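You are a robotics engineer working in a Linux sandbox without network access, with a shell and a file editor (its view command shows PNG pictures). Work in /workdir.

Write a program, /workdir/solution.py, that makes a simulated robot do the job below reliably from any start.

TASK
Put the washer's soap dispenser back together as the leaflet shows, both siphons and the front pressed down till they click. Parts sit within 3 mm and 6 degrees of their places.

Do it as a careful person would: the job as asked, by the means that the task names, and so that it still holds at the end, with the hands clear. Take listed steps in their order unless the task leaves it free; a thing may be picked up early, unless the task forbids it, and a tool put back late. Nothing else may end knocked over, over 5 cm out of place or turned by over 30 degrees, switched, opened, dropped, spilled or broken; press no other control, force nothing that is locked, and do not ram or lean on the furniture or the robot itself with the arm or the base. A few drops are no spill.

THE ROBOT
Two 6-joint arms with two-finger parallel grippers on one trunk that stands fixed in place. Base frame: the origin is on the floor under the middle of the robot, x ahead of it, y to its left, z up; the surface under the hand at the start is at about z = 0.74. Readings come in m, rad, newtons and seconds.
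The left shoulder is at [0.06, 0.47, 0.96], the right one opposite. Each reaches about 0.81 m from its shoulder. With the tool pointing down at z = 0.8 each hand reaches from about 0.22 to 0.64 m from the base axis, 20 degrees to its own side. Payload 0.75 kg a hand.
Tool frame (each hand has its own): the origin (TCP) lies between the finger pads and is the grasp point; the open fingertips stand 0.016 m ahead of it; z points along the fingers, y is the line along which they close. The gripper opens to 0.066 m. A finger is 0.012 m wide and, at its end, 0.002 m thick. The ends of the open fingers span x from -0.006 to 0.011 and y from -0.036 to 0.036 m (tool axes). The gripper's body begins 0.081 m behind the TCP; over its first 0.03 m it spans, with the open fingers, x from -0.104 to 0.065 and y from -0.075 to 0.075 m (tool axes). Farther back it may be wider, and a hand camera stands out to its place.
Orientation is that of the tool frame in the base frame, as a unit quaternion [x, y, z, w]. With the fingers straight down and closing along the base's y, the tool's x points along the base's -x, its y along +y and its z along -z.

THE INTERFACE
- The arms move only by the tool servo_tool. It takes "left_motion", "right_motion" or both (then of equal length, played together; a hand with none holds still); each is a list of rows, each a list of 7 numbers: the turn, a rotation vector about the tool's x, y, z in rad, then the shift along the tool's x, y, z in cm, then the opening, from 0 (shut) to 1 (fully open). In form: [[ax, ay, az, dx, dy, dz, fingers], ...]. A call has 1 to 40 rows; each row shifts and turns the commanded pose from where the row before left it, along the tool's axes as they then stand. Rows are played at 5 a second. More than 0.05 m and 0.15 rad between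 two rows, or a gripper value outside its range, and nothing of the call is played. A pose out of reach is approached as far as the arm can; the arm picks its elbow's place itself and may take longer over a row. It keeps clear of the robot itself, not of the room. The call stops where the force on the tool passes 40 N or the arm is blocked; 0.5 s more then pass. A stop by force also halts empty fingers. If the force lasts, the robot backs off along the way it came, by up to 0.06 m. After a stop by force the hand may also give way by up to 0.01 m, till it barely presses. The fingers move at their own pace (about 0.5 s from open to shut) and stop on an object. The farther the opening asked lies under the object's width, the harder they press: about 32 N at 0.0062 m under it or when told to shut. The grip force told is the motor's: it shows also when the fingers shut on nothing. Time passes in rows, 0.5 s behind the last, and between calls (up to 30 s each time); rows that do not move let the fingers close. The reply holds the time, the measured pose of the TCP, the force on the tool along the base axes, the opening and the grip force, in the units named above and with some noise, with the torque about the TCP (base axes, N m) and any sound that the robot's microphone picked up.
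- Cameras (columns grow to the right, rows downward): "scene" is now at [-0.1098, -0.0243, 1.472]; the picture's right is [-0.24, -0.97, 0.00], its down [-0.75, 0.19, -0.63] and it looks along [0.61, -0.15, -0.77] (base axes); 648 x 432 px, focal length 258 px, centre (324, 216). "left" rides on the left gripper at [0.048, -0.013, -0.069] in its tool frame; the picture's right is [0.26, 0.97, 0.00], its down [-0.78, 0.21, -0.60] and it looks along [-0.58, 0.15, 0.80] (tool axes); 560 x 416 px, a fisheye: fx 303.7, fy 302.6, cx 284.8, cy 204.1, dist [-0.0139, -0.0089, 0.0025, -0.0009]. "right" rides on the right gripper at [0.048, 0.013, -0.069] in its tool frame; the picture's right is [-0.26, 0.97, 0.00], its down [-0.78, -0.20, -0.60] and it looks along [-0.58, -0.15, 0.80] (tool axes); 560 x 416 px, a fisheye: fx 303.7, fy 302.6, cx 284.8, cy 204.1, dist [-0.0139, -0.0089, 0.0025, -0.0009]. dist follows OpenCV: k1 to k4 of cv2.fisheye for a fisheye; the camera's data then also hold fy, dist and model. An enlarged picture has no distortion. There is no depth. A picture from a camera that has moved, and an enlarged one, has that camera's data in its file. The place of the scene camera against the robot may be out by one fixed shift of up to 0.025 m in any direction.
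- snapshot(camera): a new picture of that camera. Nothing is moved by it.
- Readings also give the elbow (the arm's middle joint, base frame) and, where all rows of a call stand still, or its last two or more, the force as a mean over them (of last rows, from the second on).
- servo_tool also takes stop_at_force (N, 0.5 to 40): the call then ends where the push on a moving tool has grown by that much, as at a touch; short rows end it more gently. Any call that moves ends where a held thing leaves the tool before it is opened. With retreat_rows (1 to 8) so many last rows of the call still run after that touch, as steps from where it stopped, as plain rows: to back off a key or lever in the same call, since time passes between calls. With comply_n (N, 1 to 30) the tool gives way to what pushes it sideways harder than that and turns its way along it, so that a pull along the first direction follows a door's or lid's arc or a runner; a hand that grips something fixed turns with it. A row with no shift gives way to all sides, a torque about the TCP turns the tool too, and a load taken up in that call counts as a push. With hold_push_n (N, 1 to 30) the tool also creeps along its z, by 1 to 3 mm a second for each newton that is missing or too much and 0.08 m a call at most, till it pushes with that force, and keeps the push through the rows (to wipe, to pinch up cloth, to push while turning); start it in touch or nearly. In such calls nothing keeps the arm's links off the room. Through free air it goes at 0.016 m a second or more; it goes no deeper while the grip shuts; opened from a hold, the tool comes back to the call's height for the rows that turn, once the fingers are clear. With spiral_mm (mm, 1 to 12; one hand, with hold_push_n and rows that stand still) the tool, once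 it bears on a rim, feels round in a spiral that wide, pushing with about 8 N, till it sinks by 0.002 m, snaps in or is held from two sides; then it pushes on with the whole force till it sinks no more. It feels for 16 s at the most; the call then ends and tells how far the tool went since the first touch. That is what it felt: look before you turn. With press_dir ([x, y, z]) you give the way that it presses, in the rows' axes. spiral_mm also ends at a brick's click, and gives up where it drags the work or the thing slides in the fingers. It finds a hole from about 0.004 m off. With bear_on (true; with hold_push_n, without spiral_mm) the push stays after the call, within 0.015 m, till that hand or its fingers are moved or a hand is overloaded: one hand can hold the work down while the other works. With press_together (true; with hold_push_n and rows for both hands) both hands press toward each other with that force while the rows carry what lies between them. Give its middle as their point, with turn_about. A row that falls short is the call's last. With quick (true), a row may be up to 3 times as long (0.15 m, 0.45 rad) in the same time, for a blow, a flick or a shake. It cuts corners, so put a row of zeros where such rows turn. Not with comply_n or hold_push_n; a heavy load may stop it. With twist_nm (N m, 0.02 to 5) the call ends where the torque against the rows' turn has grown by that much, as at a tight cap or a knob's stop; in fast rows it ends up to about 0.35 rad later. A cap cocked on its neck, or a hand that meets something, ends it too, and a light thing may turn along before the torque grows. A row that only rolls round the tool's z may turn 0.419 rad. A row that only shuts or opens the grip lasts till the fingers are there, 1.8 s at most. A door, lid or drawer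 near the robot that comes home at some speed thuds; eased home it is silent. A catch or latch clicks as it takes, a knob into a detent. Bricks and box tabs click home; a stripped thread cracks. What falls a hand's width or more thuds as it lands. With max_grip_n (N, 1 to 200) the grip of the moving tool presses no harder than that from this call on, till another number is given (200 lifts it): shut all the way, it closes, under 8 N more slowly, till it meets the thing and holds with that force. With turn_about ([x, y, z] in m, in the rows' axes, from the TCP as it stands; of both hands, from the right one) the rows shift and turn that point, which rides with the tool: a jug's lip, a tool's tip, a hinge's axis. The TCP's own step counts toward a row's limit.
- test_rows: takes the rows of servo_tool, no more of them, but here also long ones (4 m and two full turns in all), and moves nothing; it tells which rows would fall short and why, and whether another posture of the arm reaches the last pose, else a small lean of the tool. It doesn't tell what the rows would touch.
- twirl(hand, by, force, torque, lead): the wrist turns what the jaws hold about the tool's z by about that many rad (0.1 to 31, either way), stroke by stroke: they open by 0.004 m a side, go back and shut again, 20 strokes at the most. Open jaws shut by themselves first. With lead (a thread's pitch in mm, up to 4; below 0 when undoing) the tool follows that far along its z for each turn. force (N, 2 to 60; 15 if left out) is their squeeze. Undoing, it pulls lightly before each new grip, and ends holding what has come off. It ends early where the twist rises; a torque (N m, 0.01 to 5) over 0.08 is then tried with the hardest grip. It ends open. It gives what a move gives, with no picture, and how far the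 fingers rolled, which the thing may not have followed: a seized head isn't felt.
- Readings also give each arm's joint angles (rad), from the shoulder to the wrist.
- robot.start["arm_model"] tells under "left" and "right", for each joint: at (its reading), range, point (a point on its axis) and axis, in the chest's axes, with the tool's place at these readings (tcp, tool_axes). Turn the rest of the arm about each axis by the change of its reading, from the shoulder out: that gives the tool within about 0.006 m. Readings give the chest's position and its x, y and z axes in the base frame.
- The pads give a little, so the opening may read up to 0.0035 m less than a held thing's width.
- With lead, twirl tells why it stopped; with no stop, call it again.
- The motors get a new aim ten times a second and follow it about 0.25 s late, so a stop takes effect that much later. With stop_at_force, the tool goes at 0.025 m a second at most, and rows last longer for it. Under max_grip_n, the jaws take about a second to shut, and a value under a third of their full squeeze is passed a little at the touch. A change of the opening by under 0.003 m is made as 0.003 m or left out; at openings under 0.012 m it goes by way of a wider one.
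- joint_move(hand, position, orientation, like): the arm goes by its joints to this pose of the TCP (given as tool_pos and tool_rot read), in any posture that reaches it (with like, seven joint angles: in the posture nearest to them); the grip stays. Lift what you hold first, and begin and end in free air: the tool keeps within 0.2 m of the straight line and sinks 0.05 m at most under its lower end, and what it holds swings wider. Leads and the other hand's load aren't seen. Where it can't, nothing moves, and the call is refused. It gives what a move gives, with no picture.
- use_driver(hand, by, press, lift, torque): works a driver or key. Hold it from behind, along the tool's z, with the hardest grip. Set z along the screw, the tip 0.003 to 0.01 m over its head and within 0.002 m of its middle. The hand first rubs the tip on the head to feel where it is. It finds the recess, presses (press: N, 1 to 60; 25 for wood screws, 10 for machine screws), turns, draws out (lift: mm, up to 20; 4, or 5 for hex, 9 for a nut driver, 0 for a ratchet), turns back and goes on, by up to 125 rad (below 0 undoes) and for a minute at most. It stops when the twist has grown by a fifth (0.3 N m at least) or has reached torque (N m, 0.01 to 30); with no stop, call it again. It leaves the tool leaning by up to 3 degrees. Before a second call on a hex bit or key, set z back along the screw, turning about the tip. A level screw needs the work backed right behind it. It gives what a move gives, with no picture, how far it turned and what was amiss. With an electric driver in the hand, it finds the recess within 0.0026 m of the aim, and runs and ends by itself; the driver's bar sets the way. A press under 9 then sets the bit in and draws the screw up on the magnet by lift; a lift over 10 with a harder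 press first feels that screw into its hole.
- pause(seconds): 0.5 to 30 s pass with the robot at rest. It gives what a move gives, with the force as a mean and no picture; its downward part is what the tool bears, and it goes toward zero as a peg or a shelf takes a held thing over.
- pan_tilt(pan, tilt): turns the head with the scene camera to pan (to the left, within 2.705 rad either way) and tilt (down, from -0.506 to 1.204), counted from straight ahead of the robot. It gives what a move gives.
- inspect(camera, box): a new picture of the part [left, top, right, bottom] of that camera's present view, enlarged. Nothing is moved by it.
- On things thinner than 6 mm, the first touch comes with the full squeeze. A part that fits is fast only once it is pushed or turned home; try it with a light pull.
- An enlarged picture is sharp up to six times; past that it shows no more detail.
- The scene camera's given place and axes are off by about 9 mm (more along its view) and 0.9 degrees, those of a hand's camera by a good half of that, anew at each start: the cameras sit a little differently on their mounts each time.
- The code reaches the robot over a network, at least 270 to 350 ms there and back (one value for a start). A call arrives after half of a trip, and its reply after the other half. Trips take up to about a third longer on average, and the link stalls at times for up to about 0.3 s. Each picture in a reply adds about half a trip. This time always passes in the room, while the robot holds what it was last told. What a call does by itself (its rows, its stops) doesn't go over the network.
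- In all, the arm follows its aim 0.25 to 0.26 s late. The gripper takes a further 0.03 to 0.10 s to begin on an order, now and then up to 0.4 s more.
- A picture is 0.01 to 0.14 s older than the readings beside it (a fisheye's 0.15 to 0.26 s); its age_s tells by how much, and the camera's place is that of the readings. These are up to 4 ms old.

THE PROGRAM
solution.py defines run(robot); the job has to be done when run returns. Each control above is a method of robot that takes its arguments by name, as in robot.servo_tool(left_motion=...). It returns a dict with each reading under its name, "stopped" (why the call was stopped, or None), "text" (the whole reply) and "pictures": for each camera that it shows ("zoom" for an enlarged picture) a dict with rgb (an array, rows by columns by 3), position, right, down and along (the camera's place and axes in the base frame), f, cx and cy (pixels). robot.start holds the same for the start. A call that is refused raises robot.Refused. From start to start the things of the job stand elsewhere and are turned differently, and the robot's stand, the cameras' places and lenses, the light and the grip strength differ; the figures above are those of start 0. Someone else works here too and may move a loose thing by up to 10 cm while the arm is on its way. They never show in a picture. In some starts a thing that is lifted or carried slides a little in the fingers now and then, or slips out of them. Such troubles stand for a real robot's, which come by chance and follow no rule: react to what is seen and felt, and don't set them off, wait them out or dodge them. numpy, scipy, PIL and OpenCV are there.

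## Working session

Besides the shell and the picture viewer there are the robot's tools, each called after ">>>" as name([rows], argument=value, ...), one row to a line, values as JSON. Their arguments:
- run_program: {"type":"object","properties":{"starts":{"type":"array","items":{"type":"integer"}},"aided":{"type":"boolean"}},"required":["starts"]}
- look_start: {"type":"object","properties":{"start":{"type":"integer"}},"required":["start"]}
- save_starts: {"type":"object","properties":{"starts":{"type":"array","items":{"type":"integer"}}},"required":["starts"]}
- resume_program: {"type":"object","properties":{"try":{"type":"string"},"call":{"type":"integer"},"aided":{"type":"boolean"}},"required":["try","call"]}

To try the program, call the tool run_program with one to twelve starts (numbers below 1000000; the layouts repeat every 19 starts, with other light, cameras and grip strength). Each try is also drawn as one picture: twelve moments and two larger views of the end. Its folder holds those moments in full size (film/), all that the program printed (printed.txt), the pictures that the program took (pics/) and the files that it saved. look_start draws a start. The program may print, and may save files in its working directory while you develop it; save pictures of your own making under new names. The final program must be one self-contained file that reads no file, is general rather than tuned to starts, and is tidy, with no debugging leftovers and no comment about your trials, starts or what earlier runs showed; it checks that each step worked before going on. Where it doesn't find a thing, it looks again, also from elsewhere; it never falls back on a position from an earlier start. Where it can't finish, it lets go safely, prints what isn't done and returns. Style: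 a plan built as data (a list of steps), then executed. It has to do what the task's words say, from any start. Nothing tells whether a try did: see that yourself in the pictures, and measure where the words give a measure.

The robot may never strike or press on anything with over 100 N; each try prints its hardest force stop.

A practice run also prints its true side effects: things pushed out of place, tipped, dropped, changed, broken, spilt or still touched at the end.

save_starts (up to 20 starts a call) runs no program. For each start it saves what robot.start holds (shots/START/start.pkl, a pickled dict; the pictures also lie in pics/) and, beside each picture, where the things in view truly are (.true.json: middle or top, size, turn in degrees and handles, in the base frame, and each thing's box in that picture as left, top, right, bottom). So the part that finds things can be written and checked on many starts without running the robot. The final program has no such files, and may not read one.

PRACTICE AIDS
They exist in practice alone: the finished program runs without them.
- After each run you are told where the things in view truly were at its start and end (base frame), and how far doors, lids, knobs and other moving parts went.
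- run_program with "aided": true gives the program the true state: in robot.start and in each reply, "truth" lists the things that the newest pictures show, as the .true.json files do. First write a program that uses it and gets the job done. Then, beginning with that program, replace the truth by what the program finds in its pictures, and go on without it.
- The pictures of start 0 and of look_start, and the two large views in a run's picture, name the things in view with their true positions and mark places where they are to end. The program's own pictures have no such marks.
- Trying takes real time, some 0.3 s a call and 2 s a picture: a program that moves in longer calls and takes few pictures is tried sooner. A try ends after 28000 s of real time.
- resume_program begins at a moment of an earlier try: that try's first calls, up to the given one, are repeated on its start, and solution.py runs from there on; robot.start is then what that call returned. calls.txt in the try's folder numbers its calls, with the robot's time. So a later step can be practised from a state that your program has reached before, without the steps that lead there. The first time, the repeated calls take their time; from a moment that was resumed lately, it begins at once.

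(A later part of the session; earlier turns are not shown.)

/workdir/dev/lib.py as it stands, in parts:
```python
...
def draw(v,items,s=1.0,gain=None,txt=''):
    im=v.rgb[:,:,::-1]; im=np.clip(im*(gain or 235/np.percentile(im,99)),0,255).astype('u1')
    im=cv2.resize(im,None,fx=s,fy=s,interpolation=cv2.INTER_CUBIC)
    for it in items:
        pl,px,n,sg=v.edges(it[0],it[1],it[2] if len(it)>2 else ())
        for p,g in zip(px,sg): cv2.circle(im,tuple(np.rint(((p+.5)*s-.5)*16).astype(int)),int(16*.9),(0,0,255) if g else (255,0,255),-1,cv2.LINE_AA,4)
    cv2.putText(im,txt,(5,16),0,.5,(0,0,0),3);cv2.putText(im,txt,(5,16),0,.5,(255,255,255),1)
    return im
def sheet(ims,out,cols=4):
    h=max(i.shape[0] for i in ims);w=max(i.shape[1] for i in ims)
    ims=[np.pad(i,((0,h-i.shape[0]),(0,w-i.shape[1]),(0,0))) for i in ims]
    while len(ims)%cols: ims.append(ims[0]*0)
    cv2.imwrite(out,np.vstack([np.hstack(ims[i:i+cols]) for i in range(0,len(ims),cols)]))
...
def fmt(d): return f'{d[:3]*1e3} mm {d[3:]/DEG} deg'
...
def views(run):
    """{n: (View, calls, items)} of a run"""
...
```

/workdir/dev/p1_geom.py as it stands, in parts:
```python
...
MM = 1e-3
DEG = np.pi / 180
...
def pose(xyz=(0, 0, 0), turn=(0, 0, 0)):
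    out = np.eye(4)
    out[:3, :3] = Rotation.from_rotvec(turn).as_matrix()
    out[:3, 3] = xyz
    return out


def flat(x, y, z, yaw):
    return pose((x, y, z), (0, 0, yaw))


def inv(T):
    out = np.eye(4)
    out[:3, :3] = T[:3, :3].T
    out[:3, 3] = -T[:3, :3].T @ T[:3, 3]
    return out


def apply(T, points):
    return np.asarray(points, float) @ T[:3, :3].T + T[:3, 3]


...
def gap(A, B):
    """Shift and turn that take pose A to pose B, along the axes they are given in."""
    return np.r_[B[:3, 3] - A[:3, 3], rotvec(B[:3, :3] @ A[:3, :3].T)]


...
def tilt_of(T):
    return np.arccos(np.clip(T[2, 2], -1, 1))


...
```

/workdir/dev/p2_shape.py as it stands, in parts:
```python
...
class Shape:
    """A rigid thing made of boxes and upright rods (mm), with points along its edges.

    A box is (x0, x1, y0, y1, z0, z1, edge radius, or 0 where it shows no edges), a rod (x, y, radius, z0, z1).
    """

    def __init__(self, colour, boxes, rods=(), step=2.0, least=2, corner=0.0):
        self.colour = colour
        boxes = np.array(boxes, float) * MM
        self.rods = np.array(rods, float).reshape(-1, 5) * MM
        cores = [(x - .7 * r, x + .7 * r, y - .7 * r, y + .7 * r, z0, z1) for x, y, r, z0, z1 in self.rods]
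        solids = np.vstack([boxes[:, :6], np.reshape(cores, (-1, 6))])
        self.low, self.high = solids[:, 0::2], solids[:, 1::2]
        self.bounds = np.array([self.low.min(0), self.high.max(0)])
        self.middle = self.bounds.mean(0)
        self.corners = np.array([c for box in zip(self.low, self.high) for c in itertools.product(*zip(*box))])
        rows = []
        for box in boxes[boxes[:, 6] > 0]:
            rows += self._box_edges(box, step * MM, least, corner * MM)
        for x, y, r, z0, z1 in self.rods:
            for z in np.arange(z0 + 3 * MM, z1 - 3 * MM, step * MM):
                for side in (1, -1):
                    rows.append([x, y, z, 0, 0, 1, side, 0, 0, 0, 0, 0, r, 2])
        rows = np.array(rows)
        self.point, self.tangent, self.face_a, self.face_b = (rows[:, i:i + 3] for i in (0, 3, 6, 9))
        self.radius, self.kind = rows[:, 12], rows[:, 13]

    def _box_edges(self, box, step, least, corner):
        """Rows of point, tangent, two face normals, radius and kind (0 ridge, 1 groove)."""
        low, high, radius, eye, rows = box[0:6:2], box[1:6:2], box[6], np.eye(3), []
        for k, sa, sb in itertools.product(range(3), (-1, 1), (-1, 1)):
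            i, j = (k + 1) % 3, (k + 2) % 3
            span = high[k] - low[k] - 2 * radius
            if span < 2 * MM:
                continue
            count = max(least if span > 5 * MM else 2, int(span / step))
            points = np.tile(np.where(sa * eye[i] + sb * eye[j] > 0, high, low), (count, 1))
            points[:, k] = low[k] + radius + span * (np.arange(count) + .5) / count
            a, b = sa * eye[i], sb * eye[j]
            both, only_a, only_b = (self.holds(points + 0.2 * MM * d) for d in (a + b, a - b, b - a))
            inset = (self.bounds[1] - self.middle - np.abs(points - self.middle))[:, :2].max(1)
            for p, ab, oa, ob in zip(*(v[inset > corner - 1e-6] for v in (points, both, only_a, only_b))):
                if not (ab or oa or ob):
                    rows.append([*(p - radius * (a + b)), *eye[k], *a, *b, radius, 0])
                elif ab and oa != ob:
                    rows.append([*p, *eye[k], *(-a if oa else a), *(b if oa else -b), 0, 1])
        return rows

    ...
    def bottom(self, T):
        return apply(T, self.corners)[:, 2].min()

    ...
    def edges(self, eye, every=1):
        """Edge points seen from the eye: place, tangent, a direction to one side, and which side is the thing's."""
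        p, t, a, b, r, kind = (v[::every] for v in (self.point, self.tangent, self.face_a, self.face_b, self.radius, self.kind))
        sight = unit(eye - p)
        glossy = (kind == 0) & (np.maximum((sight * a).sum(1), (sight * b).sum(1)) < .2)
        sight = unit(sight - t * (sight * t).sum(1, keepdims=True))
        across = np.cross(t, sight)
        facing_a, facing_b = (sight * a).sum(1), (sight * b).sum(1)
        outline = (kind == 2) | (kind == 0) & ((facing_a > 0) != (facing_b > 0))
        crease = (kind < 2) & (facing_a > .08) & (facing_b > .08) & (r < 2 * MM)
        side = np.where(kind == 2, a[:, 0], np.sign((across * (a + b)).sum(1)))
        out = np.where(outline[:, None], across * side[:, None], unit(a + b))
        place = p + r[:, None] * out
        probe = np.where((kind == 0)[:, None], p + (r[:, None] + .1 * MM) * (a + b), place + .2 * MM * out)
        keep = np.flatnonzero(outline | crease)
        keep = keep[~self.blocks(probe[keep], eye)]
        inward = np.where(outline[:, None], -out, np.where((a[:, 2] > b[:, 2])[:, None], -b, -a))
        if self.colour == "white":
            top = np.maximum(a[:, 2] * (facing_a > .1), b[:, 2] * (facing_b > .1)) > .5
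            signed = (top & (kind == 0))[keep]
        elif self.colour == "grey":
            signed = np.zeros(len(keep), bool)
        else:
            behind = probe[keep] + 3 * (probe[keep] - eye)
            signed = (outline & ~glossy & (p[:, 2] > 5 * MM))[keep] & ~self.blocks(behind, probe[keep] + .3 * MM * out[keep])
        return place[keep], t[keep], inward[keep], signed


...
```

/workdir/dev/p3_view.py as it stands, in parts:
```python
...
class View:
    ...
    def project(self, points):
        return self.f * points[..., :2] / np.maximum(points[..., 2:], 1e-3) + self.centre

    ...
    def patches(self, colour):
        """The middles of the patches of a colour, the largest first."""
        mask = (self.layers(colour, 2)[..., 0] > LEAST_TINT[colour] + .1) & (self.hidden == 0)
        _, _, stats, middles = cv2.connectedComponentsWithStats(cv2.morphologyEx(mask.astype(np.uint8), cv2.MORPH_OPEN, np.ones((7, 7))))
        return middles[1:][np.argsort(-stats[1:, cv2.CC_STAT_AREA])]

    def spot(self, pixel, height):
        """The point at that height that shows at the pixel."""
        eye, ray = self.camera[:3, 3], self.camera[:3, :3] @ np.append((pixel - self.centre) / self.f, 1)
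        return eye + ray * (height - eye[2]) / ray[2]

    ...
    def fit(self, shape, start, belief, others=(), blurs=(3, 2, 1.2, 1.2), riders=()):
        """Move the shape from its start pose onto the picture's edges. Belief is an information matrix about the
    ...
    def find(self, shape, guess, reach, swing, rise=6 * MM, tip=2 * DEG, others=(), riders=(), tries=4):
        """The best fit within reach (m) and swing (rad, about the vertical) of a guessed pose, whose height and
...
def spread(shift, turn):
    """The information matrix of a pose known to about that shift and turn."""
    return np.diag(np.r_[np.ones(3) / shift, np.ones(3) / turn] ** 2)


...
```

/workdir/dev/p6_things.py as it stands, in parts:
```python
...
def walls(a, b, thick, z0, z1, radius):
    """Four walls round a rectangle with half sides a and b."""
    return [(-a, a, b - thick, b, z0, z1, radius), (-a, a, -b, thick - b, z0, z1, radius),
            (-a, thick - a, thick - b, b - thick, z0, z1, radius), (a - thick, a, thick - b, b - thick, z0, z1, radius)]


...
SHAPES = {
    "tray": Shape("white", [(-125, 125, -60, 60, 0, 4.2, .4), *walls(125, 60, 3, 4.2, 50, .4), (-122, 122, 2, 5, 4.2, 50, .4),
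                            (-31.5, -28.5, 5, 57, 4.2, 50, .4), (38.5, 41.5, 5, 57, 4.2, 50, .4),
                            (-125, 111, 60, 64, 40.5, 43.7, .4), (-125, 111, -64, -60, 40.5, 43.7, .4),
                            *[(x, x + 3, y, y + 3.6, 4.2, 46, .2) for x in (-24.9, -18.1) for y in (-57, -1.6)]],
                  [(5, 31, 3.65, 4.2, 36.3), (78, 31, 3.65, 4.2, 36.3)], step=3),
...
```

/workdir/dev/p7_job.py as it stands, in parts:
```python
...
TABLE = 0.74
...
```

View /tmp/a.jpg

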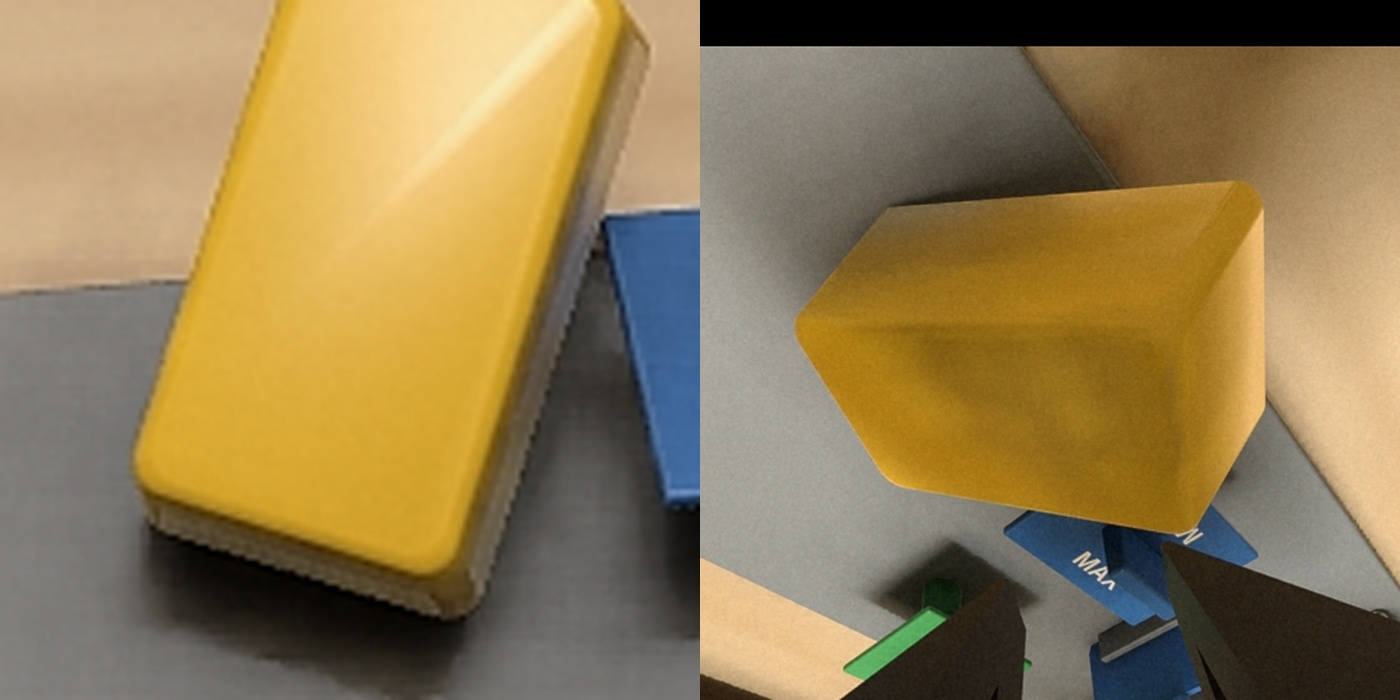

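```bash
cd /workdir/dev; python3 - <<'E'
import re
s=open('p2_shape.py').read()
s=s.replace("""            inset = (self.bounds[1] - self.middle - np.abs(points - self.middle))[:, :2].max(1)
            for p, ab, oa, ob in zip(*(v[inset > corner - 1e-6] for v in (points, both, only_a, only_b))):""",
"""            clear = (self.bounds[1] - self.middle - np.abs(points - self.middle))[:, :2].max(1) > corner * (radius < 2 * MM) - 1e-6
            for p, ab, oa, ob in zip(*(v[clear] for v in (points, both, only_a, only_b))):""")
open('p2_shape.py','w').write(s)
E
cat > t25.py <<'E'
from lib import *
import sys
from multiprocessing import Pool
old=SHAPES['insert']
def mk(r,a=43.5,b=24.5): return Shape("yellow", [(-a, a, -b, b, 0, 30, r), *walls(43.5, 24.5, 2.7, 30, 37, 0), *walls(43.5, 24.5, 2.7, 37, 40, .9), (-3, 3, -21.8, 21.8, 30, 40, .8), (-3, 3, -12.8, 12.8, 40, 64, .9)],step=1.5, corner=6.5)
C=[old,mk(3),mk(4),mk(5),mk(6),mk(4,43,24),mk(3,42.5,23.5)]
def one(run):
    out=[]
    for n,(v,calls,items) in views(run).items():
        for s,T,oth,q in items:
            if s is old and q>.5:
                out.append((v.rgb.shape[0],[(f.quality,gap(T,f.T)) for f in (v.fit(c,T,spread(10*MM,4*DEG),oth,blurs=(2,1.2,1.2)) for c in C)]))
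    return out
runs=[r.split('/')[-1] for r in sorted(glob.glob('/workdir/runs/02[456]_*')) if '026_start17' not in r]
R=sum(Pool(8).map(one,runs),[])
for h in sorted({r[0] for r in R}):
    X=[r[1] for r in R if r[0]==h]; print(h,len(X))
    for k in range(len(C)): print('  ',k,'q %.3f'%np.mean([x[k][0] for x in X]),'mean',fmt(np.mean([x[k][1] for x in X],0)),'sd',fmt(np.std([x[k][1] for x in X],0)))
E
nproc; OMP_NUM_THREADS=1 python3 t25.py
```

```text
2
Still running in the background as job /tmp/bash_jobs.1000/779ccae83cbb (pid 5316).
```

```bash
kill -- -$(cat /tmp/bash_jobs.1000/779ccae83cbb/pid); cd /workdir/dev; sed -i 's/R=sum(Pool(8).map(one,runs),\[\])/R=sum(map(one,runs),[])/' t25.py; time timeout 500 python3 t25.py; free -g
```

```text
432 19
   0 q 0.042 mean [0.02 0.   0.19] mm [-0.    0.   -0.01] deg sd [0.09 0.   0.8 ] mm [0.02 0.01 0.02] deg
   1 q 0.038 mean [ 0.12 -0.07  0.86] mm [ 0.02  0.08 -0.03] deg sd [0.49 0.28 3.65] mm [0.09 0.35 0.11] deg
   2 q 0.039 mean [ 0.09 -0.05  0.63] mm [ 0.04  0.05 -0.02] deg sd [0.37 0.22 2.67] mm [0.17 0.2  0.1 ] deg
   3 q 0.039 mean [ 0.07 -0.03  0.47] mm [ 0.03  0.03 -0.02] deg sd [0.28 0.14 2.  ] mm [0.13 0.12 0.07] deg
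   4 q 0.031 mean [ 0.05 -0.01  0.31] mm [ 0.01  0.02 -0.01] deg sd [0.21 0.06 1.31] mm [0.06 0.09 0.06] deg
   5 q 0.040 mean [ 0.05 -0.03  0.44] mm [ 0.02  0.02 -0.02] deg sd [0.22 0.13 1.86] mm [0.11 0.08 0.06] deg
   6 q 0.040 mean [ 0.04 -0.03  0.42] mm [ 0.02  0.01 -0.01] deg sd [0.17 0.11 1.77] mm [0.09 0.03 0.05] deg
560 86
   0 q 0.773 mean [-0.   -0.01  0.02] mm [-0.02 -0.01 -0.04] deg sd [0.08 0.11 0.17] mm [0.27 0.22 0.3 ] deg
   1 q 0.627 mean [0.21 0.29 1.26] mm [-1.08  0.19  0.08] deg sd [0.54 0.61 1.23] mm [0.95 0.46 0.3 ] deg
   2 q 0.645 mean [0.18 0.24 1.  ] mm [-0.87  0.17  0.06] deg sd [0.38 0.43 0.88] mm [0.77 0.34 0.27] deg
   3 q 0.663 mean [0.12 0.16 0.84] mm [-0.73  0.12  0.02] deg sd [0.38 0.37 0.8 ] mm [0.64 0.33 0.28] deg
   4 q 0.628 mean [0.05 0.04 0.46] mm [-0.36  0.09 -0.02] deg sd [0.31 0.29 0.6 ] mm [0.44 0.31 0.33] deg
   5 q 0.681 mean [0.09 0.11 0.67] mm [-0.57  0.11  0.  ] deg sd [0.33 0.33 0.65] mm [0.51 0.29 0.33] deg
   6 q 0.691 mean [0.07 0.07 0.51] mm [-0.42  0.08 -0.01] deg sd [0.29 0.3  0.54] mm [0.39 0.26 0.34] deg
680 66
   0 q 0.770 mean [ 0.02  0.01 -0.02] mm [0.01 0.06 0.04] deg sd [0.08 0.03 0.07] mm [0.14 0.26 0.16] deg
   1 q 0.594 mean [0.33 0.9  1.43] mm [-1.47  0.3   0.01] deg sd [0.1  0.19 0.19] mm [0.51 0.31 0.37] deg
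   2 q 0.617 mean [0.25 0.7  1.15] mm [-1.13  0.27 -0.09] deg sd [0.11 0.23 0.26] mm [0.52 0.31 0.37] deg
   3 q 0.627 mean [0.2  0.55 0.9 ] mm [-0.9   0.24 -0.07] deg sd [0.12 0.26 0.37] mm [0.56 0.29 0.35] deg
   4 q 0.569 mean [0.11 0.26 0.4 ] mm [-0.38  0.2  -0.01] deg sd [0.17 0.41 0.68] mm [0.78 0.31 0.32] deg
   5 q 0.632 mean [0.19 0.47 0.77] mm [-0.8   0.22 -0.01] deg sd [0.14 0.27 0.37] mm [0.57 0.31 0.33] deg
   6 q 0.633 mean [0.18 0.43 0.69] mm [-0.76  0.2   0.06] deg sd [0.14 0.29 0.4 ] mm [0.6  0.31 0.28] deg
               total        used        free      shared  buff/cache   available
Mem:               3           0           2           0           0           3
Swap:              0           0           0
real	0m52.374s
user	0m49.470s
sys	0m2.124s
```

```bash
cd /workdir/dev; cat > t26.py <<'E'
from lib import *
V=views('026_start17'); S=SHAPES['insert']; ims=[]
for n in (44,47):
    v=V[n][0]; px=v.patches('yellow')[0]; fs=[]
    for tilt,yaw in ((149,0),(133,90),(170,0)):
        turn=pose(turn=(0,tilt*DEG,0))@flat(0,0,0,yaw*DEG); h=TABLE+6*MM-S.bottom(turn@pose(-S.middle))
        F=v.find(S,pose(v.spot(px,h))@turn@pose(-S.middle),20*MM,np.pi,15*MM,10*DEG,tries=4); fs.append(F); print(n,tilt,F.quality,F.merit,tilt_of(F.T)/DEG,S.bottom(F.T),F.T[2,:3])
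    F=max(fs,key=lambda f:f.merit)
    s=3.5 if n==44 else 1.25; im=draw(v,[(S,inv(v.camera)@F.T)],s); c=(v.project(apply(inv(v.camera)@F.T,S.middle))*s).astype(int)
    ims.append(np.pad(im,((350,350),(350,350),(0,0)))[c[1]:c[1]+700,c[0]:c[0]+700])
V=views('026_start12')
k=0
for n,(v,calls,items) in V.items():
    for s,T,oth,q in items:
        if s is S and v.rgb.shape[0]==560 and k<1: ims.append(draw(v,[(S,T)],1.25)); ims.append(draw(v,[],1.25)); k+=1
sheet(ims,'/tmp/a.jpg',2)
E
python3 t26.py
```

```text
44 149 0.9362125372693912 8.803821483007637 148.2603431498236 0.7503318551625286 [-0.53  0.01 -0.85]
44 133 0.46972591481638915 3.8993823160623076 128.1405688065823 0.7524085049122136 [-0.09  0.78 -0.62]
44 170 0.8476076723418476 8.268101272722305 166.64007310948182 0.7482576697305068 [-0.22 -0.08 -0.97]
47 149 0.430014221359607 3.349057615190466 146.64686141013956 0.7423203636428694 [-0.55 -0.04 -0.84]
47 133 0.2520585792559605 0.7633286120289612 134.2370212427538 0.7366600451554934 [-0.05  0.71 -0.7 ]
47 170 0.41973495540770794 3.221946909094855 156.01557422864317 0.7386034603649766 [-0.41  0.03 -0.91]
```

View /tmp/a.jpg

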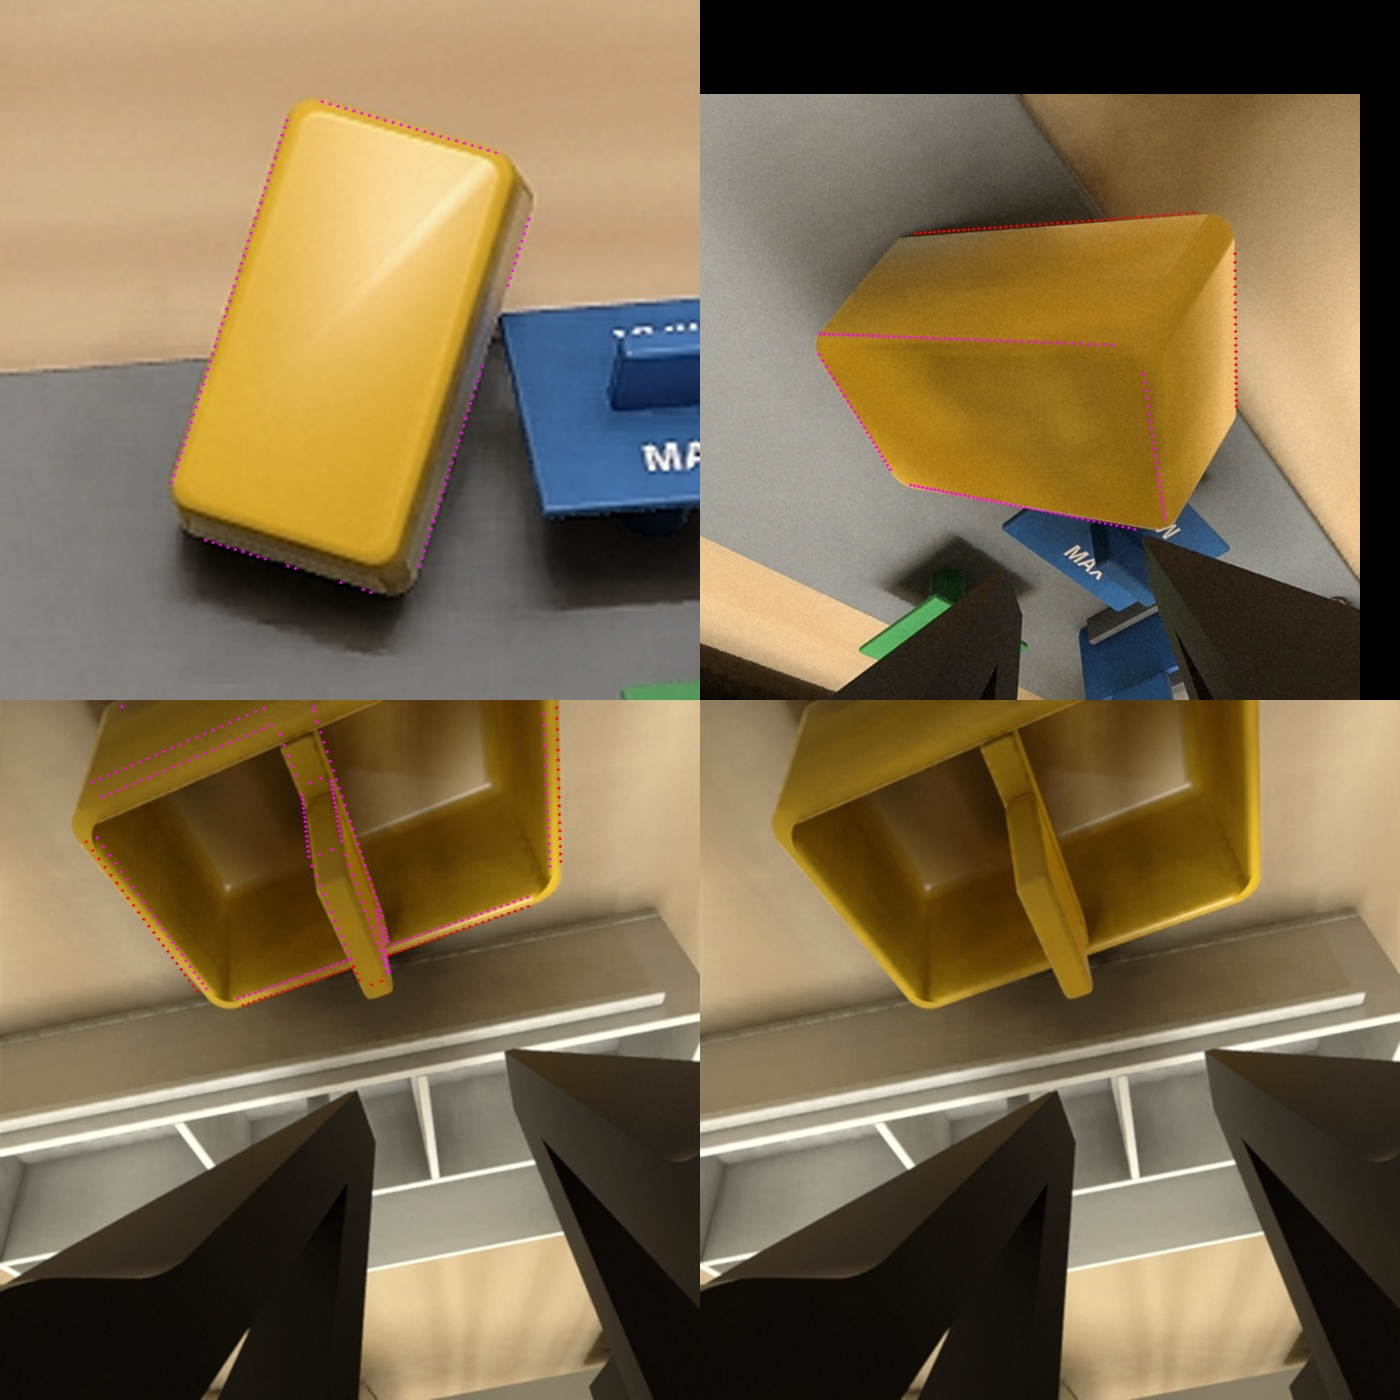

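```bash
cd /workdir/dev; python3 - <<'E'
s=open('p2_shape.py').read()
s=s.replace("""    A box is (x0, x1, y0, y1, z0, z1, edge radius, or 0 where it shows no edges), a rod (x, y, radius, z0, z1).
    \"\"\"

    def __init__(self, colour, boxes, rods=(), step=2.0, least=2, corner=0.0):""",
"""    A box is (x0, x1, y0, y1, z0, z1, edge radius, or 0 where it shows no edges), a rod (x, y, radius, z0, z1).
    A tub has rounded corners, and a first box that narrows by the draft towards its foot.
    \"\"\"

    def __init__(self, colour, boxes, rods=(), step=2.0, least=2, corner=0.0, draft=0.0):""")
s=s.replace("""        self.radius, self.kind = rows[:, 12], rows[:, 13]
""","""        self.radius, self.kind = rows[:, 12], rows[:, 13]
        self.narrowing = np.sign(self.point) * [1, 1, 0] * draft * MM * np.maximum(0, 1 - self.point[:, 2:] / boxes[0, 5])
""")
s=s.replace("""        return place[keep], t[keep], inward[keep], signed
""","""        return (place - self.narrowing[::every])[keep], t[keep], inward[keep], signed
""")
open('p2_shape.py','w').write(s)
E
cat > t25.py <<'E'
from lib import *
import sys
old=SHAPES['insert']
def mk(r,d,top=36): return Shape("yellow", [(-43.5, 43.5, -24.5, 24.5, 0, 30, r), *walls(43.5, 24.5, 2.7, 30, 37, 0), *walls(43.5, 24.5, 2.7, 37, 40, .9), (-3, 3, -21.8, 21.8, 30, 40, .8), (-3, 3, -12.8, 12.8, 40, 64, .9)],step=1.5, corner=6.5,draft=d)
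P=[(r,d) for r in (2.5,3.5,4.5) for d in (1,1.5,2,2.5)]
C=[old]+[mk(*p) for p in P]; P=['old']+P
def one(run):
    out=[]
    for n,(v,calls,items) in views(run).items():
        for s,T,oth,q in items:
            if s is old and q>.5 and v.rgb.shape[0]!=432:
                out.append((v.rgb.shape[0],[(f.quality,gap(T,f.T)) for f in (v.fit(c,T,spread(10*MM,4*DEG),oth,blurs=(2,1.2,1.2)) for c in C)]))
    return out
runs=[r.split('/')[-1] for r in sorted(glob.glob('/workdir/runs/02[56]_*')) if '026_start17' not in r]
R=sum(map(one,runs),[])
V=views('026_start17'); U=[]
for n in (44,47,52,57):
    v=V[n][0]; px=v.patches('yellow')[0]; turn=pose(turn=(0,149*DEG,0)); h=TABLE+6*MM-old.bottom(turn@pose(-old.middle))
    U.append([v.find(c,pose(v.spot(px,h))@turn@pose(-old.middle),20*MM,np.pi,15*MM,10*DEG,tries=2) for c in C])
for k in range(len(C)):
    print(P[k],' '.join('q %.3f dz %.2f'%(np.mean([r[1][k][0] for r in R if r[0]==h]),1e3*np.mean([r[1][k][1][2] for r in R if r[0]==h])) for h in (560,680)),'|',' '.join('%.2f/%.0f'%(u[k].quality,tilt_of(u[k].T)/DEG) for u in U))
E
time timeout 560 python3 t25.py
```

```text
old q 0.767 dz 0.01 q 0.766 dz -0.01 | 0.94/148 0.43/147 0.42/147 0.42/147
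(2.5, 1) q 0.665 dz 0.72 q 0.611 dz 0.90 | 0.69/154 0.36/146 0.34/147 0.41/142
(2.5, 1.5) q 0.686 dz 0.41 q 0.621 dz 0.62 | 0.71/154 0.34/145 0.33/147 0.39/144
(2.5, 2) q 0.688 dz 0.03 q 0.619 dz 0.29 | 0.77/154 0.36/146 0.36/146 0.39/146
(2.5, 2.5) q 0.672 dz -0.25 q 0.614 dz -0.08 | 0.79/154 0.35/146 0.37/147 0.38/146
(3.5, 1) q 0.682 dz 0.54 q 0.615 dz 0.76 | 0.72/154 0.36/145 0.35/146 0.43/143
(3.5, 1.5) q 0.695 dz 0.16 q 0.619 dz 0.41 | 0.68/155 0.44/145 0.38/145 0.40/144
(3.5, 2) q 0.685 dz -0.13 q 0.622 dz 0.02 | 0.74/154 0.37/146 0.36/146 0.40/146
(3.5, 2.5) q 0.667 dz -0.18 q 0.617 dz -0.15 | 0.79/154 0.39/146 0.38/146 0.40/146
(4.5, 1) q 0.700 dz 0.25 q 0.633 dz 0.53 | 0.59/154 0.34/146 0.38/146 0.43/144
(4.5, 1.5) q 0.700 dz -0.06 q 0.636 dz 0.18 | 0.73/154 0.40/146 0.40/146 0.40/145
(4.5, 2) q 0.684 dz -0.30 q 0.639 dz -0.07 | 0.70/156 0.40/146 0.39/146 0.40/146
(4.5, 2.5) q 0.675 dz -0.37 q 0.636 dz -0.43 | 0.80/154 0.41/147 0.41/146 0.41/147
real	0m42.994s
user	0m42.232s
sys	0m0.828s
```

```bash
cd /workdir/dev; sed -i 's/(-3, 3, -21.8, 21.8, 30, 40, .8), (-3, 3, -12.8, 12.8, 40, 64, .9)\],step/(-3, 3, -21.8, 21.8, 30.5, 40, .8), (-3, 3, -12.8, 12.8, 40, 64, .9)],step/; s/for r in (2.5,3.5,4.5) for d in (1,1.5,2,2.5)/for r in (2.5,3.5,4.5) for d in (1.5,2)/' t25.py; cat >> t25.py <<'E'
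ims=[]; S=C[3]
for n,u in zip((44,47,57),(U[0],U[1],U[3])):
    v=V[n][0]; F=u[3]; s=3 if n==44 else 1; im=draw(v,[(S,inv(v.camera)@F.T)],s); c=(v.project(apply(inv(v.camera)@F.T,S.middle))*s).astype(int)
    ims.append(np.pad(im,((280,280),(280,280),(0,0)))[c[1]:c[1]+560,c[0]:c[0]+560])
k=0
for n,(v,calls,items) in views('026_start13').items():
    for s,T,oth,q in items:
        if s is old and v.rgb.shape[0]!=432 and k<3 and (k<2 or v.rgb.shape[0]==680): ims.append(draw(v,[(S,T,oth)],560/v.rgb.shape[1])); k+=1
sheet(ims,'/tmp/a.jpg',3)
E
time timeout 560 python3 t25.py
```

```text
old q 0.767 dz 0.01 q 0.766 dz -0.01 | 0.94/148 0.43/147 0.42/147 0.42/147
(2.5, 1.5) q 0.688 dz 0.42 q 0.620 dz 0.60 | 0.71/154 0.34/145 0.33/147 0.39/144
(2.5, 2) q 0.691 dz 0.02 q 0.620 dz 0.33 | 0.77/154 0.36/146 0.35/147 0.39/146
(3.5, 1.5) q 0.697 dz 0.17 q 0.623 dz 0.44 | 0.68/155 0.44/145 0.38/146 0.40/144
(3.5, 2) q 0.688 dz -0.14 q 0.618 dz 0.04 | 0.74/154 0.37/146 0.36/146 0.40/146
(4.5, 1.5) q 0.702 dz -0.05 q 0.638 dz 0.21 | 0.73/154 0.40/146 0.40/146 0.40/145
(4.5, 2) q 0.687 dz -0.28 q 0.641 dz -0.06 | 0.73/154 0.40/146 0.39/146 0.40/146
real	0m35.973s
user	0m34.986s
sys	0m1.041s
```

View /tmp/a.jpg

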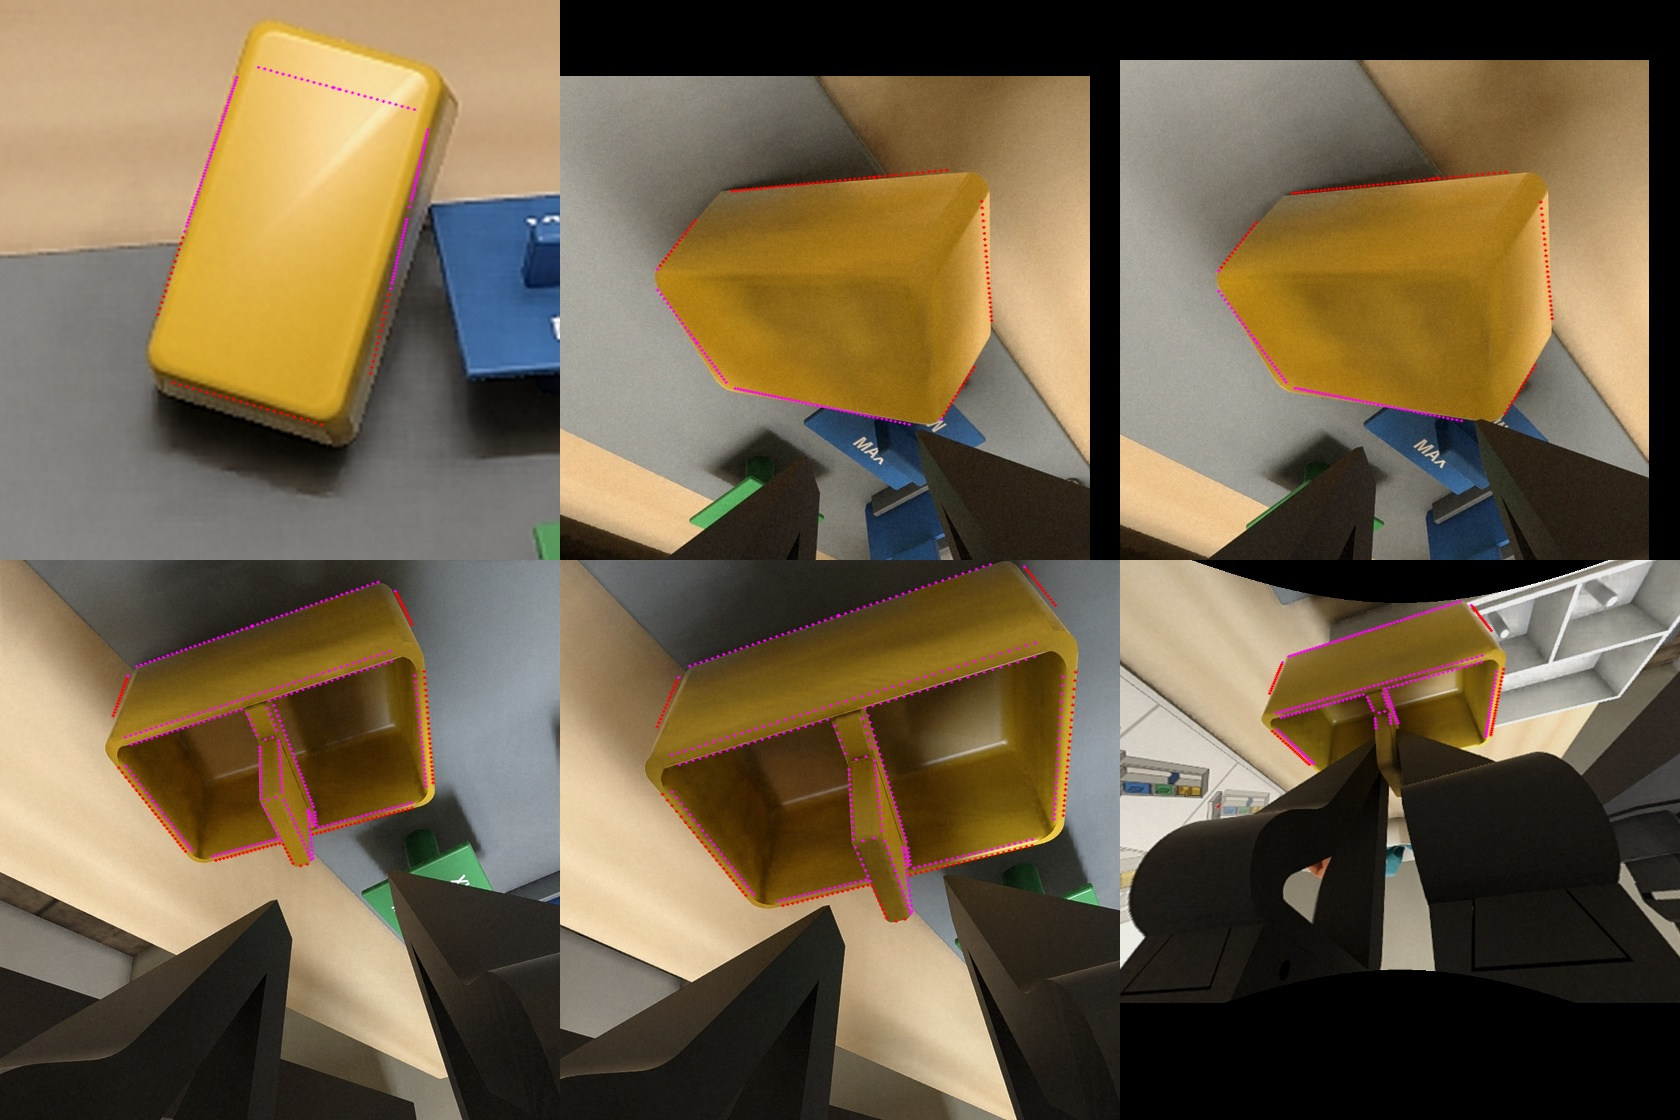

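```bash
cd /workdir/dev; python3 - <<'E'
s=open('p2_shape.py').read()
old=s[s.index("            clear = (self.bounds[1]"):s.index("                elif ab and oa != ob:")]
new="""            rounded = (self.bounds[1] - self.middle - np.abs(points - self.middle))[:, :2].max(1) < corner - 1e-6
            r = corner if k == 2 and rounded.all() else radius
            for p, ab, oa, ob in zip(*(v[~rounded | (k == 2)] for v in (points, both, only_a, only_b))):
                if not (ab or oa or ob):
                    rows.append([*(p - r * (a + b)), *eye[k], *a, *b, r, 0])
"""
s=s.replace(old,new)
open('p2_shape.py','w').write(s)
s=open('t25.py').read()
s=s.replace("def mk(r,d,top=36)","def mk(r,d,c)").replace("corner=6.5,draft=d","corner=c,draft=d").replace("P=[(r,d) for r in (2.5,3.5,4.5) for d in (1.5,2)]","P=[(r,d,c) for r,d in ((2,2),(3,1.7),(4.5,1.3)) for c in (5.5,6.5,7.5,9)]").replace("S=C[3]","S=C[7]").replace("F=u[3]","F=u[7]")
open('t25.py','w').write(s)
E
time timeout 560 python3 t25.py
```

```text
old q 0.767 dz 0.01 q 0.766 dz -0.01 | 0.94/148 0.43/147 0.42/147 0.42/147
(2, 2, 5.5) q 0.735 dz 0.01 q 0.693 dz 0.20 | 0.79/154 0.49/147 0.51/147 0.46/147
(2, 2, 6.5) q 0.739 dz -0.05 q 0.721 dz -0.12 | 0.79/154 0.50/147 0.51/147 0.47/147
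(2, 2, 7.5) q 0.705 dz -0.11 q 0.680 dz -0.39 | 0.78/155 0.47/148 0.53/148 0.42/147
(2, 2, 9) q 0.685 dz -0.09 q 0.615 dz -1.05 | 0.86/154 0.46/149 0.45/149 0.44/150
(3, 1.7, 5.5) q 0.724 dz 0.03 q 0.684 dz 0.39 | 0.73/154 0.49/147 0.49/146 0.47/147
(3, 1.7, 6.5) q 0.740 dz 0.01 q 0.718 dz 0.01 | 0.82/166 0.53/147 0.53/147 0.51/147
(3, 1.7, 7.5) q 0.723 dz -0.08 q 0.705 dz -0.28 | 0.73/154 0.50/147 0.52/147 0.47/147
(3, 1.7, 9) q 0.688 dz -0.07 q 0.625 dz -0.79 | 0.74/154 0.47/149 0.48/149 0.40/147
(4.5, 1.3, 5.5) q 0.713 dz 0.04 q 0.666 dz 0.38 | 0.86/168 0.44/145 0.44/145 0.44/145
(4.5, 1.3, 6.5) q 0.732 dz -0.01 q 0.694 dz 0.18 | 0.87/168 0.49/146 0.49/146 0.48/146
(4.5, 1.3, 7.5) q 0.737 dz -0.04 q 0.715 dz -0.19 | 0.75/154 0.52/147 0.52/147 0.50/147
(4.5, 1.3, 9) q 0.706 dz -0.09 q 0.658 dz -0.37 | 0.77/154 0.45/147 0.45/147 0.42/147
real	0m39.412s
user	0m38.849s
sys	0m0.747s
```

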